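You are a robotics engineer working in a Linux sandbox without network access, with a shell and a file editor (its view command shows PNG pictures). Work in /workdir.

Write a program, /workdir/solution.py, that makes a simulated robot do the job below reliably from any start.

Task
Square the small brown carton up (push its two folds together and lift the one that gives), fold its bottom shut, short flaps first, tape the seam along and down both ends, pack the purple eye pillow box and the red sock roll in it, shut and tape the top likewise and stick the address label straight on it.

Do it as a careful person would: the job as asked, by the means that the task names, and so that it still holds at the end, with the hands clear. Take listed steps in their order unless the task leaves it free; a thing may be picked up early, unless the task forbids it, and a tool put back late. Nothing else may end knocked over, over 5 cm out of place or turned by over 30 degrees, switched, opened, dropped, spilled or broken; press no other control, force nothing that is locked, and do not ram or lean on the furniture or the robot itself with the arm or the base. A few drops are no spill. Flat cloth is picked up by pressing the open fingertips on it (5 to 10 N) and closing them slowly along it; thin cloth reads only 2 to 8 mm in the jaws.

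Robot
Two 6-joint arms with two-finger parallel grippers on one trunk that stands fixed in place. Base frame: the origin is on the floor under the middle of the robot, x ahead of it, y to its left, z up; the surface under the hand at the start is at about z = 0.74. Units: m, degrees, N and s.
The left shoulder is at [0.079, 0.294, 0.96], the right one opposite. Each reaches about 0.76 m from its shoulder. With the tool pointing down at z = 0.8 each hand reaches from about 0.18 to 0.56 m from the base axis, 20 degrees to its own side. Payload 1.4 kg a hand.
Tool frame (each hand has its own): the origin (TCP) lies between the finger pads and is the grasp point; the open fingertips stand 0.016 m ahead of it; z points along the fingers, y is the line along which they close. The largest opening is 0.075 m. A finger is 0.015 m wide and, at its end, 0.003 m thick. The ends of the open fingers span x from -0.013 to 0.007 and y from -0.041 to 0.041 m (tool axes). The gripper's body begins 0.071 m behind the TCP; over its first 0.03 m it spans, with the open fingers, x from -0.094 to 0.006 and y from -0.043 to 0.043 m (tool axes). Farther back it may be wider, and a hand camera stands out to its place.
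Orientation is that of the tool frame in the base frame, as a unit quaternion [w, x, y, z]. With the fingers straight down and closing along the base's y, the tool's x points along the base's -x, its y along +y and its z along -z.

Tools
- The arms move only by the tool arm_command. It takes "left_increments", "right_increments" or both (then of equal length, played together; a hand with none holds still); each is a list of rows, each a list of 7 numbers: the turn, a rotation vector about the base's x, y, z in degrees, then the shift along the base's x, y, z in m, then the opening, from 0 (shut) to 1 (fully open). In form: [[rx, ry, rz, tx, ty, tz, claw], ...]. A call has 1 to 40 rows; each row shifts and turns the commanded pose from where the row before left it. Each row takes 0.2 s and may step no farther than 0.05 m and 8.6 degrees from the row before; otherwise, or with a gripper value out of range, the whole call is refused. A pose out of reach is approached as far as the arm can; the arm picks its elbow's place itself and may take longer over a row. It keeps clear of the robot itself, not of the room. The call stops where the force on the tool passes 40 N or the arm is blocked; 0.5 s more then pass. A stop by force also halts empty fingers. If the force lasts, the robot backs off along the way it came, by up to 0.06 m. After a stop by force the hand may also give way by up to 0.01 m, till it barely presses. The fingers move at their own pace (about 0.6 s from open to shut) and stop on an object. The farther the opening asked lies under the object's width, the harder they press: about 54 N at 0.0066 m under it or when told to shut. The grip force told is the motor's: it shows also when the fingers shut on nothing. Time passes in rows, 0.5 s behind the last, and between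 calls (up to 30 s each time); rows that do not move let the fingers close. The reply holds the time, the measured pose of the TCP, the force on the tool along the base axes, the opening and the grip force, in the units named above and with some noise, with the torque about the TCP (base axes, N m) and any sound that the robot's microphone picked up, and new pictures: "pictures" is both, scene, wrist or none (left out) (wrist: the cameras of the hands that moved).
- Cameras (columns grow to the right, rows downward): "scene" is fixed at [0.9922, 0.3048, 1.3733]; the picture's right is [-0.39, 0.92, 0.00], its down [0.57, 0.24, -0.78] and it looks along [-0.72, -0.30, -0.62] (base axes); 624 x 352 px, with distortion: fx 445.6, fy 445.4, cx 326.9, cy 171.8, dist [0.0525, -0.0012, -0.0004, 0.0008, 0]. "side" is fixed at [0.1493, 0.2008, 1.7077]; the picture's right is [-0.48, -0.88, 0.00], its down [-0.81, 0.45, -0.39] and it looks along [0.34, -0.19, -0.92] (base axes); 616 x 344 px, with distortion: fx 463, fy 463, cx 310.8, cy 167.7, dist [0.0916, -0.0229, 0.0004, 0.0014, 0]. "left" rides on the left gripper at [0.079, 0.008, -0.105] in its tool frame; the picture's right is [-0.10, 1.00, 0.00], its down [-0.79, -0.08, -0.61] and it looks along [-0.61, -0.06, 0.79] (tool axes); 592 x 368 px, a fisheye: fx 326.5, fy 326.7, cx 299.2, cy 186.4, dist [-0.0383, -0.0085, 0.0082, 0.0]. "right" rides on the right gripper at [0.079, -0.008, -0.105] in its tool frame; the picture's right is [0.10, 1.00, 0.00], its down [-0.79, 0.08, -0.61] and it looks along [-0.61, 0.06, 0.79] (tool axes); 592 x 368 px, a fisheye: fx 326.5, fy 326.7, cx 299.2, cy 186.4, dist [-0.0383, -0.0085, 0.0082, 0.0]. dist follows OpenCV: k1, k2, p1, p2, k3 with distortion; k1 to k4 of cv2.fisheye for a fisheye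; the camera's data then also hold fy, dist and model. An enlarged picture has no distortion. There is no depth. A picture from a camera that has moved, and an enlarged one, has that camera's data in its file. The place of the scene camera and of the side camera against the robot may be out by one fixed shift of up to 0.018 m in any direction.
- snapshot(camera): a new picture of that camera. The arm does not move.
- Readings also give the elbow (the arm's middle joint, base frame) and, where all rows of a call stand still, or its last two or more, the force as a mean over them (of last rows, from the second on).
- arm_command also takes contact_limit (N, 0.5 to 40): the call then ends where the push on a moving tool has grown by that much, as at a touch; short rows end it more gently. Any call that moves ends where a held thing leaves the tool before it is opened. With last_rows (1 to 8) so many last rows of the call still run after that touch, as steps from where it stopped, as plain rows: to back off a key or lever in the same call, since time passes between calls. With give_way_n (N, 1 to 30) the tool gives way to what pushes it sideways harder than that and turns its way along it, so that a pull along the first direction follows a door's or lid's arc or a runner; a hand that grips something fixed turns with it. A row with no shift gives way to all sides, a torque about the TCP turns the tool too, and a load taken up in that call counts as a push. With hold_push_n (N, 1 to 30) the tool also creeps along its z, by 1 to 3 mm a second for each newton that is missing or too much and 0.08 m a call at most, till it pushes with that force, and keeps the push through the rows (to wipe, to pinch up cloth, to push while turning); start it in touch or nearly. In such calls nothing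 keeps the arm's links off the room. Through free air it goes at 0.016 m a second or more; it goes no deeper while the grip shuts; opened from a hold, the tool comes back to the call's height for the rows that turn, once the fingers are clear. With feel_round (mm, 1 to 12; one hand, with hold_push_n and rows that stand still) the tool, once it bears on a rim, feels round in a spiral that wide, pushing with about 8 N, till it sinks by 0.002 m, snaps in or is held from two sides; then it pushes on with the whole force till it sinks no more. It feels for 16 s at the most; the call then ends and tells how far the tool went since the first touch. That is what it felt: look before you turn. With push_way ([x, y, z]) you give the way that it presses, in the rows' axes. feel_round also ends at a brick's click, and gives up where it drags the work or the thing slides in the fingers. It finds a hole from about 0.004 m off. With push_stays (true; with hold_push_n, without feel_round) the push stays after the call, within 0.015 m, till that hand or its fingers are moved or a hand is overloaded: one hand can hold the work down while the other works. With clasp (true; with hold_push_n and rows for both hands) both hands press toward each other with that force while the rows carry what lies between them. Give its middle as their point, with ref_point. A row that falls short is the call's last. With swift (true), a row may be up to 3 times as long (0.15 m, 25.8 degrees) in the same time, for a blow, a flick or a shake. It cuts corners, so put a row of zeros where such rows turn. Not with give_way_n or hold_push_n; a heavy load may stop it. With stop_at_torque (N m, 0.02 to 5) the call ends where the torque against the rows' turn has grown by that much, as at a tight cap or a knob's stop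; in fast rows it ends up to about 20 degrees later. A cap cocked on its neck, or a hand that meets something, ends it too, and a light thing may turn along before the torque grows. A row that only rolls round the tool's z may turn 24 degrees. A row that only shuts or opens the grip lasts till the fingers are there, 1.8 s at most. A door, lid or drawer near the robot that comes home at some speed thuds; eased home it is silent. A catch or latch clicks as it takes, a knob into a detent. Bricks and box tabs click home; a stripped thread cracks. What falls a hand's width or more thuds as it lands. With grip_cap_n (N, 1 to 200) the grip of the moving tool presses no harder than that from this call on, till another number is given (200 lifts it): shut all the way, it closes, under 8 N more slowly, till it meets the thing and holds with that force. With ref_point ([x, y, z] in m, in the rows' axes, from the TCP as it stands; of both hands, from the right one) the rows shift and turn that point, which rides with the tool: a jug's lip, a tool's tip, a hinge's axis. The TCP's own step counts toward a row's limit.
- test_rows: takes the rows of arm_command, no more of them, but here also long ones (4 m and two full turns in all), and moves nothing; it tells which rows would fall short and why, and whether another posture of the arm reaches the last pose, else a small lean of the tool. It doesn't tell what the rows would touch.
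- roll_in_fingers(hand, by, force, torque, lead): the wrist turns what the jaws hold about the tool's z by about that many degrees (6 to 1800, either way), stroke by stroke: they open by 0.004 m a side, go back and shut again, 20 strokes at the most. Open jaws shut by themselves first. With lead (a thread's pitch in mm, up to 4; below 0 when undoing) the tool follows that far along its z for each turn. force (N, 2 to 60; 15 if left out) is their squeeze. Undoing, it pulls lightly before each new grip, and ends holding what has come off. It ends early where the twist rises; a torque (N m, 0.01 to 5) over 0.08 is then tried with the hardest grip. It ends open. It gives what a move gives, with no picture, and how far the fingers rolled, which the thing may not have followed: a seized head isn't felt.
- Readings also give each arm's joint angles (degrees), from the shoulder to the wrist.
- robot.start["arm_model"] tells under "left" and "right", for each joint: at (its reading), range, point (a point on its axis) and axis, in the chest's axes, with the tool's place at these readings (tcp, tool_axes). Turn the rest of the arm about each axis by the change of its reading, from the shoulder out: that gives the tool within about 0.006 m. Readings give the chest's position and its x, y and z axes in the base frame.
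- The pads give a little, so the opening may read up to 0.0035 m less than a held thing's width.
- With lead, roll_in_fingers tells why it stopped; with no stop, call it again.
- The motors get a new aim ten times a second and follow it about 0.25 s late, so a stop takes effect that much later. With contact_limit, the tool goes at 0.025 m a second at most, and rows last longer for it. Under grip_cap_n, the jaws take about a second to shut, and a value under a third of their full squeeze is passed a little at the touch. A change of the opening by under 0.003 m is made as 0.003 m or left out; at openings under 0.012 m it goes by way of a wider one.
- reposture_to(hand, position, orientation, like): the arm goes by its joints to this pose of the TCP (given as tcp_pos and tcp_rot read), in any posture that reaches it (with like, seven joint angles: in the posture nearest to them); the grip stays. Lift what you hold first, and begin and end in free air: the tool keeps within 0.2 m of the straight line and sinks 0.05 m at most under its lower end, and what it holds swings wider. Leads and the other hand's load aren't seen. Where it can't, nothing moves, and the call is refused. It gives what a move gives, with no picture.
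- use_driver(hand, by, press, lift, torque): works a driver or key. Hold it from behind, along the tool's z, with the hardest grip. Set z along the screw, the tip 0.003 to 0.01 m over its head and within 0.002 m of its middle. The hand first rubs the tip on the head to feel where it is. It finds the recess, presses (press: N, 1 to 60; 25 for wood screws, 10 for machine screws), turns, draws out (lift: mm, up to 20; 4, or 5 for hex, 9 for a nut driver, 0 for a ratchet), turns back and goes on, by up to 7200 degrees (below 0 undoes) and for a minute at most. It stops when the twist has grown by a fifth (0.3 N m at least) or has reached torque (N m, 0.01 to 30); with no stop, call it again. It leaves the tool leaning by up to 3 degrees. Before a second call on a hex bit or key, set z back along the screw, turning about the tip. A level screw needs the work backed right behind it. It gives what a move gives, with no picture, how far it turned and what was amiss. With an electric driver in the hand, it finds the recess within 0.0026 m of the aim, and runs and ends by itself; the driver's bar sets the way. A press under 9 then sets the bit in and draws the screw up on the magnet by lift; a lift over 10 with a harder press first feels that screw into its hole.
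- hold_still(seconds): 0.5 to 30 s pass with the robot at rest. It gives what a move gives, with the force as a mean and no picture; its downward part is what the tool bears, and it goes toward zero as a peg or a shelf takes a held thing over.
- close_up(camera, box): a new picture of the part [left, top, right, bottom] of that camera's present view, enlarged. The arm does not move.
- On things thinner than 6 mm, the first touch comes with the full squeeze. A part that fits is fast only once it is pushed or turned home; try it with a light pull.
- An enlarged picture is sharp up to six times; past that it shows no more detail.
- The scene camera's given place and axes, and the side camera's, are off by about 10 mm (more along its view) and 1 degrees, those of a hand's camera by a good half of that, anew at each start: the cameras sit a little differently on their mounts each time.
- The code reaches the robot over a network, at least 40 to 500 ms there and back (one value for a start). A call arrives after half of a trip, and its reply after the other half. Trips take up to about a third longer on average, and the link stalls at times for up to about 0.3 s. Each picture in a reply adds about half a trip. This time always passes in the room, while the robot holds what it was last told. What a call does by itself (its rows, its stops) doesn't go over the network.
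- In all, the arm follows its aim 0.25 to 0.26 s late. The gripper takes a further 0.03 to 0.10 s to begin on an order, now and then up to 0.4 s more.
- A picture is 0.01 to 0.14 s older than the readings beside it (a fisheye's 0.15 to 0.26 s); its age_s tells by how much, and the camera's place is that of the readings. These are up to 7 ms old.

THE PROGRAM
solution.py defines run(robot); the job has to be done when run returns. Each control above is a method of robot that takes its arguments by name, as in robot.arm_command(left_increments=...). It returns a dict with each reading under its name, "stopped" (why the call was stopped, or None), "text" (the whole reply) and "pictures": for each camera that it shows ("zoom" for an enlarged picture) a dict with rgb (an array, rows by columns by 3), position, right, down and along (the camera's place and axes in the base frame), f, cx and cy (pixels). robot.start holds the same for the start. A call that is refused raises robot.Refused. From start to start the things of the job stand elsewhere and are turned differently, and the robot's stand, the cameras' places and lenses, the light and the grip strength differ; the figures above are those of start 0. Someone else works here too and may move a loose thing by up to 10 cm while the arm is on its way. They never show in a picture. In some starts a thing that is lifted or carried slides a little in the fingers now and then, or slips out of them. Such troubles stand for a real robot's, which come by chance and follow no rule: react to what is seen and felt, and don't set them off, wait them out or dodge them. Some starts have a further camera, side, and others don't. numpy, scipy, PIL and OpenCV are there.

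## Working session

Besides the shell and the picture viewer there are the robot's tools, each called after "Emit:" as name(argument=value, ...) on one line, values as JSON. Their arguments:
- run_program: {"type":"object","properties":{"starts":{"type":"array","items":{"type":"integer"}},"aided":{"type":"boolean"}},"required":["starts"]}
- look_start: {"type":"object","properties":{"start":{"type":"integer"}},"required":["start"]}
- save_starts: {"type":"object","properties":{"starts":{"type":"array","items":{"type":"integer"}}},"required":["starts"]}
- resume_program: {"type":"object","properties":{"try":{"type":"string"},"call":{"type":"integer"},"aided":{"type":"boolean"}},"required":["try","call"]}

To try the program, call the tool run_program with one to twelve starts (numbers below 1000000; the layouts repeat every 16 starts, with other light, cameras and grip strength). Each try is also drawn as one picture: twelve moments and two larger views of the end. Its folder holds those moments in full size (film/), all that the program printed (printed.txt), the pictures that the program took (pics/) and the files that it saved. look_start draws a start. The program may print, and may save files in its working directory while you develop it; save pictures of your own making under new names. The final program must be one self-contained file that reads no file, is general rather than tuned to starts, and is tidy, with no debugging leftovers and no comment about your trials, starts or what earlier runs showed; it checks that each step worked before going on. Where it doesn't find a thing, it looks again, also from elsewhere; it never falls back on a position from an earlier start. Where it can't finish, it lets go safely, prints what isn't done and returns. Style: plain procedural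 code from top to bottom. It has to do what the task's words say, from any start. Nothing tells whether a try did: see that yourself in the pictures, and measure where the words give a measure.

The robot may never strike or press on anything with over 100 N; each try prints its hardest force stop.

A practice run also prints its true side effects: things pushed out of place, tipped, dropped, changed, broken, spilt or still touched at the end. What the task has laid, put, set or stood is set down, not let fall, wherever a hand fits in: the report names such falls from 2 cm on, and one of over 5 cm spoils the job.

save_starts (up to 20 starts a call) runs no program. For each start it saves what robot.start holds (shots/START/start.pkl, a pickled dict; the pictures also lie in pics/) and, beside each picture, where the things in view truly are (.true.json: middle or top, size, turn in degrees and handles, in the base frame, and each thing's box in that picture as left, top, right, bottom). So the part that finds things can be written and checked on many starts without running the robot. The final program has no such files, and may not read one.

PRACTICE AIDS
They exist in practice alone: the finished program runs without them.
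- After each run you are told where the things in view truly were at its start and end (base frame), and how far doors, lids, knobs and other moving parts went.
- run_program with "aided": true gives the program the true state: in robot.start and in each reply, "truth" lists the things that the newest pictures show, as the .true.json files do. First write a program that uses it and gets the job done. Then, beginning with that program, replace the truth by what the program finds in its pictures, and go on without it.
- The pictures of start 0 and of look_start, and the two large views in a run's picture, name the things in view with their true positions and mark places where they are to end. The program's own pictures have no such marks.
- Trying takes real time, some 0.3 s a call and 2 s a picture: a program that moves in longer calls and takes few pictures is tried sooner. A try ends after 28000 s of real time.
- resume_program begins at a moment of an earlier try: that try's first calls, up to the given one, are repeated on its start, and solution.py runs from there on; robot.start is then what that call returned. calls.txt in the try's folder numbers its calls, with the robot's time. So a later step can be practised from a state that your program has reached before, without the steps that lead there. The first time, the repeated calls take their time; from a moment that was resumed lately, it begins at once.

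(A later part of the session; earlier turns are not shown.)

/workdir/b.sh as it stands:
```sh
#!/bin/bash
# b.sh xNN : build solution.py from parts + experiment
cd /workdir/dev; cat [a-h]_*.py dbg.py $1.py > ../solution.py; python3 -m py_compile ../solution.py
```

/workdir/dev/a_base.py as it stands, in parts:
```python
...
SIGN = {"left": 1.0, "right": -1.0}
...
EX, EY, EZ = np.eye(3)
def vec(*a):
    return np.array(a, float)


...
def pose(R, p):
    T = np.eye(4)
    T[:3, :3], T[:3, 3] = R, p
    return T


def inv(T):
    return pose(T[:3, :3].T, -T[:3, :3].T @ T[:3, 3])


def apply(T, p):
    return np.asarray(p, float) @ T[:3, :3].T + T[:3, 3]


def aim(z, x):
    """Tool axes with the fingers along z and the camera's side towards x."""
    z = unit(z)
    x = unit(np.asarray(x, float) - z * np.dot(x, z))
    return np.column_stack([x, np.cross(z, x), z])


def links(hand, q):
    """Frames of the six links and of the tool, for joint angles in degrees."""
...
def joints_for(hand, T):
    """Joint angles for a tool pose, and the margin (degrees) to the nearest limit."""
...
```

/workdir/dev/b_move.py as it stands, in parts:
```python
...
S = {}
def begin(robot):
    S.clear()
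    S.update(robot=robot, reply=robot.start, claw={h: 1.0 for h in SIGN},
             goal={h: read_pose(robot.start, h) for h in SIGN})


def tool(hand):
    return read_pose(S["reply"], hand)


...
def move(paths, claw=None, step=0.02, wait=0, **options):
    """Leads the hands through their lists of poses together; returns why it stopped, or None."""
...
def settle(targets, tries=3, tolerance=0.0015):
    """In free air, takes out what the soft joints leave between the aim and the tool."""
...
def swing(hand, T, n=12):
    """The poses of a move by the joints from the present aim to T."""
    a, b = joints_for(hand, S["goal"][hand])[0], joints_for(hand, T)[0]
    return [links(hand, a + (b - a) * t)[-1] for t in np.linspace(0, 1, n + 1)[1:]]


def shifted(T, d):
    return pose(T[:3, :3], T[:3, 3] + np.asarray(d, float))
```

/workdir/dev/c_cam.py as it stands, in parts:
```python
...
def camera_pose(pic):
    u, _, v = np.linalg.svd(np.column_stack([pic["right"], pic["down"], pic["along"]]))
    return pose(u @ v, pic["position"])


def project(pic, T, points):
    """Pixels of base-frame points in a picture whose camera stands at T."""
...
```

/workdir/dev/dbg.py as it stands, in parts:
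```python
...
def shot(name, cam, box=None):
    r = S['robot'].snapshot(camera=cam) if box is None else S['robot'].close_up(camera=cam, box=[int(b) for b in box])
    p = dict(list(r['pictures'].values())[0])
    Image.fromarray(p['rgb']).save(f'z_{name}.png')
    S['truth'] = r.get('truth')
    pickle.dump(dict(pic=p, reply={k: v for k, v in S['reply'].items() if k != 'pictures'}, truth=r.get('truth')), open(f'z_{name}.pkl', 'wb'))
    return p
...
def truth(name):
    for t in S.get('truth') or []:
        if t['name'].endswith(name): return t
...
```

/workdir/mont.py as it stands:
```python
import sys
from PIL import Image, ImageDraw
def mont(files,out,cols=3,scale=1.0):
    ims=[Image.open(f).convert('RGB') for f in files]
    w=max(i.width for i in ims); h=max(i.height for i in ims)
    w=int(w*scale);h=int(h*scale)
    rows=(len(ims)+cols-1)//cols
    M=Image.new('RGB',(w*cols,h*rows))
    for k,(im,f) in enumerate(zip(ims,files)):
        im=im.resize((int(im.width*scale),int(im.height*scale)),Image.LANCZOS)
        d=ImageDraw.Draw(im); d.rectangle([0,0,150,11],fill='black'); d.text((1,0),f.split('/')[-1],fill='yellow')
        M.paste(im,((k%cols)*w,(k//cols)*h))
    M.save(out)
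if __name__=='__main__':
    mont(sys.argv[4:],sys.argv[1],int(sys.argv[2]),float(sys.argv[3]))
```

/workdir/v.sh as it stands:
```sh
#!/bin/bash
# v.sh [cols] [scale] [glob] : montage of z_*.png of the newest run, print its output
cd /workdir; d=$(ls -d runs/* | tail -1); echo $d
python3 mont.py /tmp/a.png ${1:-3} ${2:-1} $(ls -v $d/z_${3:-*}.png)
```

View /tmp/a.png

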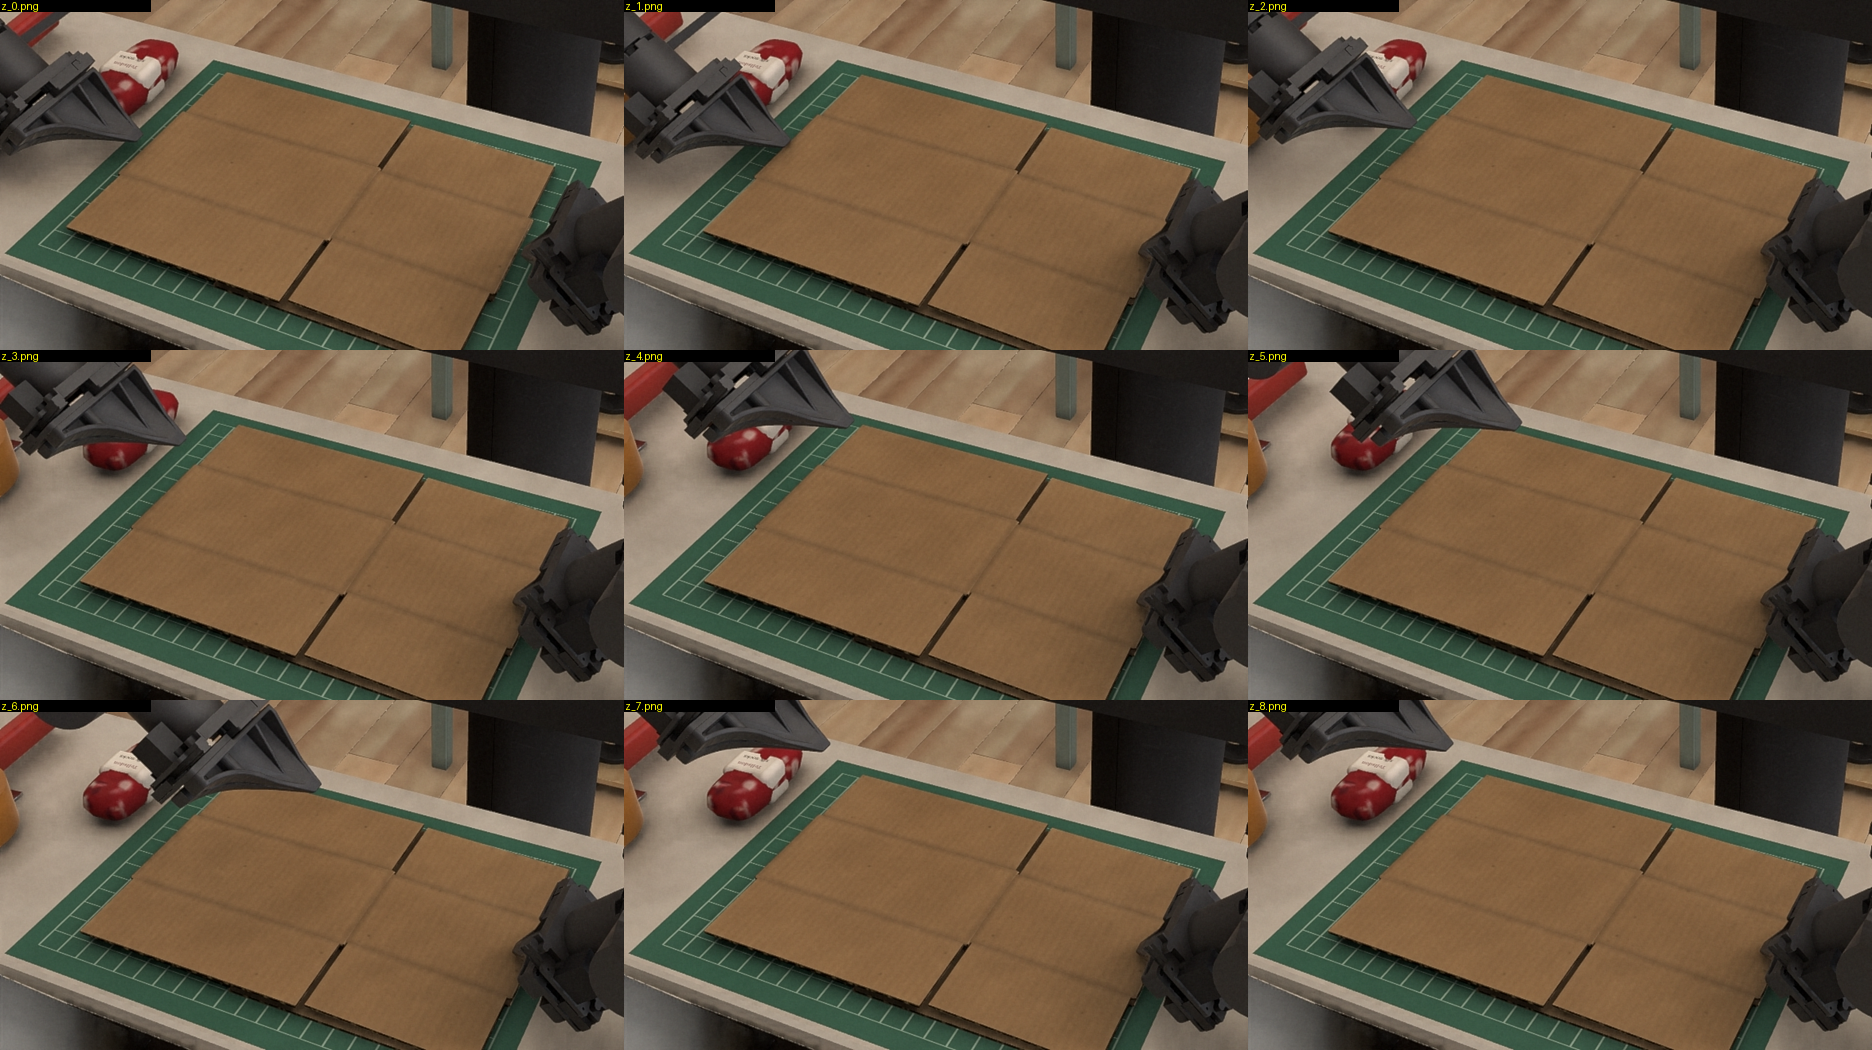

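```bash
cd /workdir
cat > dev/x04.py <<'EOF'
CAM={h:pose(np.column_stack([(-0.1*s,1.0,0),(-0.79,-0.08*s,-0.61),(-0.61,-0.06*s,0.79)]),(0.079,0.008*s,-0.105)) for h,s in SIGN.items()}
def run(robot):
    begin(robot)
    S['truth']=robot.start['truth']; c=np.array(truth('back wall')['pivot'])*0.5+0.5*np.array(truth('left wall')['centre'])
    rng=np.random.default_rng(1)
    for h in SIGN:
        o='left' if h=='right' else 'right'; s=SIGN[h]
        move({o:swing(o,pose(aim(-EZ,(0,s,0)),(0.12,-s*0.62,1.0)))},step=0.045)
        Ts=[]
        while len(Ts)<20:
            q=np.array([rng.uniform(-10,70),rng.uniform(-30,70),rng.uniform(30,150),rng.uniform(-40,85),rng.uniform(30,150),rng.uniform(-110,110)])
            T=links(h,q)[-1]; C=T@CAM[h]
            d=inv(C)[:3,:3]@(c-C[:3,3]); n=np.linalg.norm(d)
            if not(0.86<T[2,3]<1.15 and T[0,3]<0.55 and T[0,3]>0.2 and 0.25<n<0.5 and C[2,3]>0.95 and abs(d[0]/n)<0.2 and -0.35<d[1]/n<-0.15 and s*T[1,3]>-0.15): continue
            if links(h,q)[4][0,3]>0.6 or links(h,q)[4][2,3]<0.95: continue
            Ts.append(T)
        for k,T in enumerate(Ts):
            p=swing(h,T)
            lo=min(x[2,3] for x in p)
            if lo<0.84 or max(x[0,3] for x in p)>0.58: p=[shifted(x,(-0.05*np.sin(np.pi*(i+1)/12),0,0.08*np.sin(np.pi*(i+1)/12))) for i,x in enumerate(p)]
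            if min(joints_for(h,x)[1] for x in p)<2: continue
            move({h:p},step=0.045); shot(f'{h}{k}',h)
        # touches
        for k,(z,x,P) in enumerate([(-EZ,-EX,(0.3,s*0.18,0)),(vec(0,-s,-1),-EX,(0.3,s*0.18,0)),(-EZ,-EX,(0.59,s*0.1,0)),(vec(0.6,0,-1),-EX,(0.59,s*0.1,0))]):
            if s<0: P=(P[0],P[1]-0.08 if k<2 else P[1],0)
            R=aim(z,x); T=pose(R,np.array(P)+(0,0,0.77)-R@(0,0,0.01))
            if joints_for(h,T)[1]<2: print('skip',k); continue
            move({h:swing(h,shifted(T,(0,0,0.08)))},{h:0},step=0.04); move({h:T}); settle({h:T})
            for d in range(10,51,8):
                st=move({h:shifted(T,(0,0,-d/1000))},step=0.004)
                print(h,k,'cmd tip',770-d,'read tip',(apply(tool(h),(0,0,0.01))*1000).round(1),S['reply'][h+'_wrist_force'],st)
                pickle.dump({k:v for k,v in S['reply'].items() if k!='pictures'},open(f'touch_{h}_{k}_{d}.pkl','wb'))
            move({h:shifted(T,(0,0,0.1))},{h:1})
EOF
./b.sh x04
```

```text
(no output)
```

Emit:
run_program(starts=[0,6,16], aided=true)

```text
start 0: the program ran to its end; ended at 294 s after 150 calls; force stops 0; side effects: none; picture: runs/006_start0/film.png
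truly, at the start (base frame, m): small brown carton middle [0.44, 0.015, 0.742], turned -90.0 degrees; purple eye pillow box middle [0.338, 0.28, 0.758], turned -84.0 degrees; small brown carton inside top [0.395, 0.015, 0.818], turned -90.0 degrees; red sock roll middle [0.37, -0.32, 0.76], turned -86.0 degrees; address label middle [0.52, 0.305, 0.815], turned -90.0 degrees; small brown carton back bottom flap middle [0.351, -0.135, 0.751], turned to 0.0 degrees (shut 90.0, open 0.0); small brown carton back wall middle [0.44, -0.135, 0.751], turned to 178.0 degrees (shut 90.0, open 0.0); small brown carton front bottom flap middle [0.351, 0.015, 0.742], turned to 0.0 degrees (shut 90.0, open 0.0); small brown carton left bottom flap middle [0.355, 0.05, 0.748], turned to 0.0 degrees (shut 90.0, open 0.0); small brown carton left wall middle [0.44, 0.05, 0.748], turned to 2.0 degrees (shut 90.0, open 0.0); label feeder middle [0.546, 0.305, 0.777], turned -90.0 degrees; small brown carton back top flap middle [0.529, -0.135, 0.751], turned to 0.0 degrees (shut 90.0, open 0.0); small brown carton right top flap middle [0.525, -0.17, 0.744], turned to -0.0 degrees (shut 90.0, open 0.0); small brown carton left top flap middle [0.525, 0.05, 0.748], turned to 0.0 degrees (shut 90.0, open 0.0); small brown carton front top flap middle [0.529, 0.015, 0.742], turned to 0.0 degrees (shut 90.0, open 0.0); red tape gun middle [0.459, -0.448, 0.769], turned 5.0 degrees
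truly, at the end (base frame, m): small brown carton middle [0.45, 0.033, 0.742], turned -93.0 degrees; purple eye pillow box middle [0.344, 0.291, 0.758], turned -91.0 degrees; small brown carton inside top [0.406, 0.036, 0.818], turned -93.0 degrees; red sock roll middle [0.369, -0.336, 0.76], turned -84.0 degrees; address label middle [0.52, 0.305, 0.815], turned -90.0 degrees; small brown carton back top flap middle [0.531, -0.121, 0.751], turned to 0.0 degrees (shut 90.0, open 0.0); small brown carton right top flap middle [0.525, -0.156, 0.744], turned to -0.0 degrees (shut 90.0, open 0.0); small brown carton back wall middle [0.442, -0.116, 0.751], turned to 178.0 degrees (shut 90.0, open 0.0); small brown carton front top flap middle [0.539, 0.028, 0.742], turned to 0.0 degrees (shut 90.0, open 0.0); carton leaflet middle [0.724, 0.02, 0.873], turned -90.0 degrees; small brown carton left top flap middle [0.537, 0.064, 0.748], turned to 0.0 degrees (shut 90.0, open 0.0); small brown carton left wall middle [0.452, 0.068, 0.748], turned to 2.0 degrees (shut 90.0, open 0.0); small brown carton back bottom flap middle [0.353, -0.111, 0.751], turned to 0.0 degrees (shut 90.0, open 0.0); small brown carton front bottom flap middle [0.362, 0.038, 0.742], turned to 0.0 degrees (shut 90.0, open 0.0); small brown carton left bottom flap middle [0.368, 0.073, 0.748], turned to 0.0 degrees (shut 90.0, open 0.0); red tape gun middle [0.459, -0.448, 0.769], turned 5.0 degrees
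truly, parts that move: small brown carton back bottom flap turns from 90 (shut) to 0 (open) degrees: 0 at the start, 0 to 0 on the way, 0 at the end; small brown carton back wall turns from 90 (shut) to 0 (open) degrees: 178 at the start, 178 to 178 on the way, 178 at the end; small brown carton front bottom flap turns from 90 (shut) to 0 (open) degrees: 0 at the start, 0 to 0 on the way, 0 at the end; small brown carton left bottom flap turns from 90 (shut) to 0 (open) degrees: 0 at the start, 0 to 0 on the way, 0 at the end; small brown carton left wall turns from 90 (shut) to 0 (open) degrees: 2 at the start, 2 to 2 on the way, 2 at the end; small brown carton back top flap turns from 90 (shut) to 0 (open) degrees: 0 at the start, 0 to 0 on the way, 0 at the end; small brown carton right top flap turns from 90 (shut) to 0 (open) degrees: -0 at the start, -0 to -0 on the way, -0 at the end; small brown carton left top flap turns from 90 (shut) to 0 (open) degrees: 0 at the start, 0 to 0 on the way, 0 at the end
[-1.6, 0.0, 2.2] None
left 0 cmd tip 744 read tip [302.1 178.1 746.8] [-1.1, 1.3, 2.2] None
left 0 cmd tip 736 read tip [302.4 178.1 745.6] [-2.0, 0.9, 9.3] None
left 0 cmd tip 728 read tip [302.3 177.8 745.4] [-4.5, 1.5, 15.0] None
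left 0 cmd tip 720 read tip [302.2 177.5 744.9] [-3.6, 3.1, 24.0] None
left 1 cmd tip 760 read tip [295.7 179.4 760. ] [-1.5, 0.5, 1.0] None
left 1 cmd tip 752 read tip [296.3 179.9 752.1] [-0.5, -0.3, 2.2] None
left 1 cmd tip 744 read tip [296.6 179.6 749. ] [-2.9, -0.9, 7.1] None
left 1 cmd tip 736 read tip [298.1 178.2 749.6] [-1.6, 2.0, 14.7] None
left 1 cmd tip 728 read tip [300.3 177.8 750.8] [-3.8, 4.0, 22.8] None
left 1 cmd tip 720 read tip [301.6 176.5 752.7] [-6.9, 6.7, 31.7] None
skip 2
left 3 cmd tip 760 read tip [591.9 100.1 765.1] [-5.5, 2.0, 1.8] None
left 3 cmd tip 752 read tip [592.4  99.5 757.6] [-0.1, 0.4, 1.2] None
left 3 cmd tip 744 read tip [592.1  99.7 748. ] [0.4, 0.0, 2.1] None
left 3 cmd tip 736 read tip [592.3  99.4 746.1] [-6.5, 2.9, 4.7] None
left 3 cmd tip 728 read tip [592.3  99.5 745.6] [-6.0, 2.5, 7.1] None
left 3 cmd tip 720 read tip [592.5  99.6 745.1] [-9.2, 3.2, 10.7] None
right 0 cmd tip 760 read tip [ 299.7 -260.1  759.6] [2.2, 1.3, 0.9] None
right 0 cmd tip 752 read tip [ 299.  -260.   751.8] [-0.6, 0.5, 2.1] None
right 0 cmd tip 744 read tip [ 298.6 -259.6  745.3] [0.4, -0.5, 2.2] None
right 0 cmd tip 736 read tip [ 298.8 -259.9  744.5] [-2.2, -0.2, 10.2] None
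right 0 cmd tip 728 read tip [ 298.7 -260.3  743.9] [-3.1, -0.4, 19.4] None
right 0 cmd tip 720 read tip [ 298.9 -260.2  743.6] [-3.1, -0.9, 25.9] None
right 1 cmd tip 760 read tip [ 300.8 -260.3  762.2] [-1.4, 1.5, 1.5] None
right 1 cmd tip 752 read tip [ 300.  -258.4  759.3] [-3.8, 1.7, 6.1] None
right 1 cmd tip 744 read tip [ 300.6 -255.9  759. ] [-3.8, 1.6, 9.9] None
right 1 cmd tip 736 read tip [ 301.4 -254.1  759.1] [-5.6, 0.2, 15.7] None
right 1 cmd tip 728 read tip [ 302.4 -253.3  759.2] [-5.1, -2.0, 20.5] None
right 1 cmd tip 720 read tip [ 302.9 -252.3  759.6] [-6.7, -3.7, 23.9] None
skip 2
right 3 cmd tip 760 read tip [590.1 -99.8 766.3] [-1.3, -0.6, 1.9] None
right 3 cmd tip 752 read tip [590.3 -99.9 758.3] [1.5, -0.4, 0.9] None
right 3 cmd tip 744 read tip [590.1 -99.8 754.1] [-3.7, -2.3, 3.9] None
right 3 cmd tip 736 read tip [ 590.3 -100.3  753.6] [-2.0, -0.8, 6.2] None
right 3 cmd tip 728 read tip [589.9 -99.7 753. ] [-7.6, -4.1, 9.5] None
right 3 cmd tip 720 read tip [ 589.9 -100.2  752.7] [-12.1, -4.7, 12.0] None

start 6: the program ran to its end; ended at 269 s after 152 calls; force stops 6, the hardest at 45 N; side effects: none; picture: runs/006_start6/film.png
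truly, at the start (base frame, m): small brown carton middle [0.44, 0.065, 0.742], turned -90.0 degrees; purple eye pillow box middle [0.333, 0.355, 0.758], turned 143.0 degrees; small brown carton inside top [0.395, 0.065, 0.818], turned -90.0 degrees; red sock roll middle [0.353, -0.266, 0.76], turned -105.0 degrees; address label middle [0.52, 0.355, 0.815], turned -90.0 degrees; small brown carton back bottom flap middle [0.351, -0.085, 0.751], turned to 0.0 degrees (shut 90.0, open 0.0); small brown carton front bottom flap middle [0.351, 0.065, 0.742], turned to 0.0 degrees (shut 90.0, open 0.0); small brown carton left bottom flap middle [0.355, 0.1, 0.748], turned to 0.0 degrees (shut 90.0, open 0.0); small brown carton back wall middle [0.44, -0.085, 0.751], turned to 178.0 degrees (shut 90.0, open 0.0); label feeder middle [0.546, 0.355, 0.777], turned -90.0 degrees; small brown carton left wall middle [0.44, 0.1, 0.748], turned to 2.0 degrees (shut 90.0, open 0.0); small brown carton back top flap middle [0.529, -0.085, 0.751], turned to 0.0 degrees (shut 90.0, open 0.0); small brown carton left top flap middle [0.525, 0.1, 0.748], turned to 0.0 degrees (shut 90.0, open 0.0); small brown carton front top flap middle [0.529, 0.065, 0.742], turned to 0.0 degrees (shut 90.0, open 0.0); carton leaflet middle [0.724, 0.07, 0.873], turned -90.0 degrees
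truly, at the end (base frame, m): purple eye pillow box middle [0.333, 0.355, 0.758], turned 143.0 degrees; small brown carton inside top [0.395, 0.065, 0.818], turned -90.0 degrees; red sock roll middle [0.328, -0.271, 0.766], turned 71.0 degrees; address label middle [0.52, 0.355, 0.815], turned -90.0 degrees; small brown carton back top flap middle [0.529, -0.085, 0.751], turned to 0.0 degrees (shut 90.0, open 0.0); small brown carton back wall middle [0.44, -0.085, 0.751], turned to 178.0 degrees (shut 90.0, open 0.0); small brown carton front top flap middle [0.529, 0.065, 0.742], turned to 0.0 degrees (shut 90.0, open 0.0); carton leaflet middle [0.724, 0.07, 0.873], turned -90.0 degrees; small brown carton left top flap middle [0.525, 0.1, 0.748], turned to 0.0 degrees (shut 90.0, open 0.0); small brown carton back bottom flap middle [0.351, -0.085, 0.751], turned to 0.0 degrees (shut 90.0, open 0.0); small brown carton left wall middle [0.44, 0.1, 0.748], turned to 2.0 degrees (shut 90.0, open 0.0); small brown carton front bottom flap middle [0.351, 0.065, 0.742], turned to 0.0 degrees (shut 90.0, open 0.0); small brown carton left bottom flap middle [0.355, 0.1, 0.748], turned to 0.0 degrees (shut 90.0, open 0.0); red tape gun middle [0.458, -0.398, 0.769], turned 5.0 degrees
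truly, parts that move: small brown carton back bottom flap turns from 90 (shut) to 0 (open) degrees: 0 at the start, 0 to 0 on the way, 0 at the end; small brown carton front bottom flap turns from 90 (shut) to 0 (open) degrees: 0 at the start, 0 to 0 on the way, 0 at the end; small brown carton left bottom flap turns from 90 (shut) to 0 (open) degrees: 0 at the start, 0 to 0 on the way, 0 at the end; small brown carton back wall turns from 90 (shut) to 0 (open) degrees: 178 at the start, 178 to 178 on the way, 178 at the end; small brown carton left wall turns from 90 (shut) to 0 (open) degrees: 2 at the start, 2 to 2 on the way, 2 at the end; small brown carton back top flap turns from 90 (shut) to 0 (open) degrees: 0 at the start, 0 to 0 on the way, 0 at the end; small brown carton left top flap turns from 90 (shut) to 0 (open) degrees: 0 at the start, 0 to 0 on the way, 0 at the end; small brown carton front top flap turns from 90 (shut) to 0 (open) degrees: 0 at the start, 0 to 0 on the way, 0 at the end
[-5.6, 1.9, 1.5] None
left 3 cmd tip 752 read tip [590.3  99.8 759.3] [-4.8, 2.6, 4.7] None
left 3 cmd tip 744 read tip [590.6 100.  758.8] [0.3, -0.7, 6.0] None
left 3 cmd tip 736 read tip [590.4 100.3 757.5] [-9.1, 3.2, 8.4] None
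left 3 cmd tip 728 read tip [590.3 100.1 756.6] [-10.7, 3.9, 11.6] None
left 3 cmd tip 720 read tip [591.  101.3 756.1] [-5.4, 1.6, 13.2] None
right 0 cmd tip 760 read tip [ 297.1 -260.4  785.3] [-2.5, -0.7, 28.3] None
right 0 cmd tip 752 read tip [ 295.4 -260.5  783.1] [-1.5, -1.6, 32.8] None
right 0 cmd tip 744 read tip [ 290.  -261.4  787.2] [-0.7, -1.0, 2.7] stopped in row 2 (right hand): the force on the tool passed its limit at 44 N (the readings are from after the stop); the commanded pose is now the measured one
right 0 cmd tip 736 read tip [ 287.9 -261.5  787.6] [-0.9, -0.6, 2.7] stopped in row 13 (right hand): the force on the tool passed its limit at 44 N (the readings are from after the stop); the commanded pose is now the measured one
right 0 cmd tip 728 read tip [ 287.4 -261.4  786.7] [-0.2, -0.3, 2.7] stopped in row 14 (right hand): the force on the tool passed its limit at 43 N (the readings are from after the stop); the commanded pose is now the measured one
right 0 cmd tip 720 read tip [ 283.1 -261.8  787.9] [0.3, -0.6, 2.2] stopped in row 13 (right hand): the force on the tool passed its limit at 45 N (the readings are from after the stop); the commanded pose is now the measured one
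right 1 cmd tip 760 read tip [ 302.9 -246.5  794.4] [-0.7, 0.4, 4.2] stopped in row 3 (right hand): the force on the tool passed its limit at 42 N (the readings are from after the stop); the commanded pose is now the measured one
right 1 cmd tip 752 read tip [ 302.7 -247.8  786.9] [-1.0, -4.1, 20.1] None
right 1 cmd tip 744 read tip [ 302.7 -247.6  786.8] [-0.8, -7.3, 26.7] None
right 1 cmd tip 736 read tip [ 303.1 -247.6  786.6] [-1.6, -9.7, 28.5] None
right 1 cmd tip 728 read tip [ 302.5 -247.   786. ] [-2.4, -13.7, 33.3] None
right 1 cmd tip 720 read tip [ 302.6 -241.8  785.3] [-1.2, -12.6, 32.6] None
skip 2
right 3 cmd tip 760 read tip [591.5 -99.2 768.7] [-4.9, -2.6, 1.3] None
right 3 cmd tip 752 read tip [596.4 -96.5 770.8] [0.2, -0.4, 1.7] None
right 3 cmd tip 744 read tip [597.1 -96.4 764.7] [0.1, -1.0, 1.7] None
right 3 cmd tip 736 read tip [597.1 -96.3 755.9] [0.6, 0.0, 1.6] None
right 3 cmd tip 728 read tip [596.8 -95.9 748. ] [-0.8, -0.5, 1.8] None
right 3 cmd tip 720 read tip [597.6 -96.  743.6] [-1.0, -0.4, 3.7] None

start 16: the program ran to its end; ended at 279 s after 149 calls; force stops 1, the hardest at 41 N; side effects: none; picture: runs/006_start16/film.png
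truly, at the start (base frame, m): small brown carton middle [0.44, 0.015, 0.742], turned -90.0 degrees; purple eye pillow box middle [0.338, 0.28, 0.758], turned -84.0 degrees; small brown carton inside top [0.395, 0.015, 0.818], turned -90.0 degrees; red sock roll middle [0.37, -0.32, 0.76], turned -86.0 degrees; address label middle [0.52, 0.305, 0.815], turned -90.0 degrees; small brown carton back bottom flap middle [0.351, -0.135, 0.751], turned to 0.0 degrees (shut 90.0, open 0.0); small brown carton back wall middle [0.44, -0.135, 0.751], turned to 178.0 degrees (shut 90.0, open 0.0); small brown carton left bottom flap middle [0.355, 0.05, 0.748], turned to 0.0 degrees (shut 90.0, open 0.0); small brown carton front bottom flap middle [0.351, 0.015, 0.742], turned to 0.0 degrees (shut 90.0, open 0.0); small brown carton left wall middle [0.44, 0.05, 0.748], turned to 2.0 degrees (shut 90.0, open 0.0); label feeder middle [0.546, 0.305, 0.777], turned -90.0 degrees; small brown carton back top flap middle [0.529, -0.135, 0.751], turned to 0.0 degrees (shut 90.0, open 0.0); small brown carton left top flap middle [0.525, 0.05, 0.748], turned to 0.0 degrees (shut 90.0, open 0.0); small brown carton front top flap middle [0.529, 0.015, 0.742], turned to 0.0 degrees (shut 90.0, open 0.0); red tape gun middle [0.458, -0.448, 0.769], turned 5.0 degrees; carton leaflet middle [0.724, 0.02, 0.873], turned -90.0 degrees
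truly, at the end (base frame, m): small brown carton middle [0.459, 0.043, 0.742], turned -95.0 degrees; purple eye pillow box middle [0.341, 0.305, 0.758], turned -86.0 degrees; small brown carton inside top [0.415, 0.047, 0.818], turned -95.0 degrees; red sock roll middle [0.368, -0.333, 0.76], turned -84.0 degrees; address label middle [0.52, 0.305, 0.815], turned -90.0 degrees; small brown carton back top flap middle [0.534, -0.114, 0.751], turned to 0.0 degrees (shut 90.0, open 0.0); small brown carton back wall middle [0.445, -0.106, 0.751], turned to 178.0 degrees (shut 90.0, open 0.0); small brown carton front top flap middle [0.548, 0.035, 0.742], turned to 0.0 degrees (shut 90.0, open 0.0); carton leaflet middle [0.724, 0.02, 0.873], turned -90.0 degrees; small brown carton left top flap middle [0.547, 0.07, 0.748], turned to 0.0 degrees (shut 90.0, open 0.0); small brown carton left wall middle [0.462, 0.078, 0.748], turned to 2.0 degrees (shut 90.0, open 0.0); small brown carton back bottom flap middle [0.357, -0.098, 0.751], turned to -0.0 degrees (shut 90.0, open 0.0); small brown carton front bottom flap middle [0.371, 0.051, 0.742], turned to 0.0 degrees (shut 90.0, open 0.0); small brown carton left bottom flap middle [0.378, 0.086, 0.748], turned to 0.0 degrees (shut 90.0, open 0.0); red tape gun middle [0.458, -0.448, 0.769], turned 5.0 degrees; label feeder middle [0.546, 0.305, 0.777], turned -90.0 degrees
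truly, parts that move: small brown carton back bottom flap turns from 90 (shut) to 0 (open) degrees: 0 at the start, 0 to 0 on the way, -0 at the end; small brown carton back wall turns from 90 (shut) to 0 (open) degrees: 178 at the start, 178 to 178 on the way, 178 at the end; small brown carton left bottom flap turns from 90 (shut) to 0 (open) degrees: 0 at the start, 0 to 0 on the way, 0 at the end; small brown carton front bottom flap turns from 90 (shut) to 0 (open) degrees: 0 at the start, 0 to 0 on the way, 0 at the end; small brown carton left wall turns from 90 (shut) to 0 (open) degrees: 2 at the start, 2 to 2 on the way, 2 at the end; small brown carton back top flap turns from 90 (shut) to 0 (open) degrees: 0 at the start, 0 to 0 on the way, 0 at the end; small brown carton left top flap turns from 90 (shut) to 0 (open) degrees: 0 at the start, 0 to 0 on the way, 0 at the end; small brown carton front top flap turns from 90 (shut) to 0 (open) degrees: 0 at the start, 0 to 0 on the way, 0 at the end
3.5] [-0.7, -0.4, 1.6] None
left 0 cmd tip 744 read tip [301.  180.9 745.7] [-0.2, -0.1, 4.3] None
left 0 cmd tip 736 read tip [300.9 180.8 745.4] [-0.9, 0.7, 11.1] None
left 0 cmd tip 728 read tip [301.  180.9 745.3] [-3.3, 1.1, 17.6] None
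left 0 cmd tip 720 read tip [300.8 180.1 745. ] [-2.7, 2.4, 23.5] None
left 1 cmd tip 760 read tip [300.1 180.3 758.8] [-0.4, -1.1, 0.8] None
left 1 cmd tip 752 read tip [299.7 180.4 750.6] [0.0, 1.0, 2.3] None
left 1 cmd tip 744 read tip [300.7 180.4 748.9] [-3.4, 0.3, 8.3] None
left 1 cmd tip 736 read tip [302.  178.8 750.5] [-2.5, 2.8, 16.5] None
left 1 cmd tip 728 read tip [303.7 178.7 751. ] [-2.9, 3.8, 23.6] None
left 1 cmd tip 720 read tip [304.6 177.7 752.4] [-4.7, 6.2, 32.5] None
skip 2
left 3 cmd tip 760 read tip [589.3  99.1 762.9] [-1.9, 1.7, 2.5] None
left 3 cmd tip 752 read tip [590.8  98.2 755.8] [-3.2, 1.6, 2.6] None
left 3 cmd tip 744 read tip [591.8  98.  748.4] [3.5, -1.2, 0.4] None
left 3 cmd tip 736 read tip [592.6  97.2 746.1] [0.8, -0.3, 5.3] None
left 3 cmd tip 728 read tip [592.7  97.6 745.6] [-1.4, 0.4, 6.0] None
left 3 cmd tip 720 read tip [592.5  97.1 745.3] [-3.4, 1.8, 9.6] None
right 0 cmd tip 760 read tip [ 298.8 -260.7  760.2] [-0.2, 0.7, 1.6] None
right 0 cmd tip 752 read tip [ 299.6 -260.7  752. ] [0.0, 0.0, 2.5] None
right 0 cmd tip 744 read tip [ 299.4 -260.7  745.3] [0.4, 0.8, 4.3] None
right 0 cmd tip 736 read tip [ 299.6 -260.6  744.5] [-1.8, -0.9, 12.3] None
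right 0 cmd tip 728 read tip [ 299.5 -260.8  743.9] [-4.0, -0.7, 20.3] None
right 0 cmd tip 720 read tip [ 299.4 -260.6  743.2] [-2.7, 0.0, 25.4] None
right 1 cmd tip 760 read tip [ 302.5 -260.5  763.5] [-0.8, -0.2, 1.6] None
right 1 cmd tip 752 read tip [ 302.2 -258.9  759. ] [-1.8, -0.5, 4.1] None
right 1 cmd tip 744 read tip [ 302.4 -255.1  758.9] [-3.9, 1.0, 10.3] None
right 1 cmd tip 736 read tip [ 304.1 -254.3  758.6] [-4.5, -1.5, 14.2] None
right 1 cmd tip 728 read tip [ 304.8 -253.4  759. ] [-6.2, -3.9, 20.3] None
right 1 cmd tip 720 read tip [ 305.6 -252.   759. ] [-8.2, -4.7, 27.2] None
skip 2
right 3 cmd tip 760 read tip [591.2 -99.9 765.4] [0.8, 0.3, 0.5] None
right 3 cmd tip 752 read tip [594.  -98.6 760.9] [-4.9, -1.6, 2.4] None
right 3 cmd tip 744 read tip [594.3 -98.6 754.6] [-0.5, -0.4, 2.2] None
right 3 cmd tip 736 read tip [594.3 -98.6 754.1] [-2.6, -1.6, 6.4] None
right 3 cmd tip 728 read tip [594.4 -99.  753.4] [-3.3, -0.6, 7.6] None
right 3 cmd tip 720 read tip [594.1 -98.8 752.9] [-7.3, -2.5, 11.0] None
```

```bash
cd /workdir
cat >> dev/dbg.py <<'EOF'
def log(*a):
    with open('log.txt', 'a') as f: print(*a, file=f)
print = log if not globals().get('OFFLINE') else print
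EOF
python3 - <<'EOF'
import re
s=open('/workdir/dev/dbg.py').read()
s=s.replace("    with open('log.txt', 'a') as f: print(*a, file=f)","    with open('log.txt', 'a') as f: f.write(' '.join(str(x) for x in a) + '\\n')")
open('/workdir/dev/dbg.py','w').write(s)
EOF
cat > dev/off.py <<'EOF'
import glob,pickle,sys,os,json
OFFLINE=True
for _f in sorted(glob.glob('/workdir/dev/[a-h]_*.py'))+['/workdir/dev/dbg.py']: exec(compile(open(_f).read(),_f,'exec'))
def load(f): return pickle.load(open(f,'rb'))
def sheet(ims,cols,out='/tmp/a.png',scale=1):
    ims=[cv2.resize(i,None,fx=scale,fy=scale) if scale!=1 else i for i in ims]
    h=max(i.shape[0] for i in ims); w=max(i.shape[1] for i in ims)
    M=np.zeros((h*((len(ims)+cols-1)//cols),w*cols,3),np.uint8)
    for k,i in enumerate(ims):
        if i.ndim==2: i=np.dstack([i]*3)
        M[(k//cols)*h:(k//cols)*h+i.shape[0],(k%cols)*w:(k%cols)*w+i.shape[1]]=i
    cv2.imwrite(out,M[...,::-1])
EOF
cat > dev/t1.py <<'EOF'
from off import *
ims=[]
for s in (0,6,16):
  for n in ('left1','left5','right2','right7'):
    d=load(f'../runs/006_start{s}/z_{n}.pkl'); p=d['pic']; C=camera_pose(p); im=p['rgb'].copy()
    dy=0.05 if s==6 else 0
    for a,b in [((0.313,-0.245),(0.567,-0.245)),((0.313,-0.245),(0.313,-0.025)),((0.567,-0.245),(0.567,-0.025)),((0.313,-0.025),(0.567,-0.025)),((0.313,0.125),(0.567,0.125)),((0.313,0.125),(0.313,-0.025)),((0.567,0.125),(0.567,-0.025))]:
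        P=np.linspace((*a,0.752),(*b,0.752),30)+(0,dy,0)
        for u in project(p,C,P): cv2.circle(im,(int(u[0]),int(u[1])),1,(0,255,255),-1)
    ims.append(im)
sheet(ims,4,scale=0.8)
EOF
cd dev; python3 t1.py
```

```text
(no output)
```

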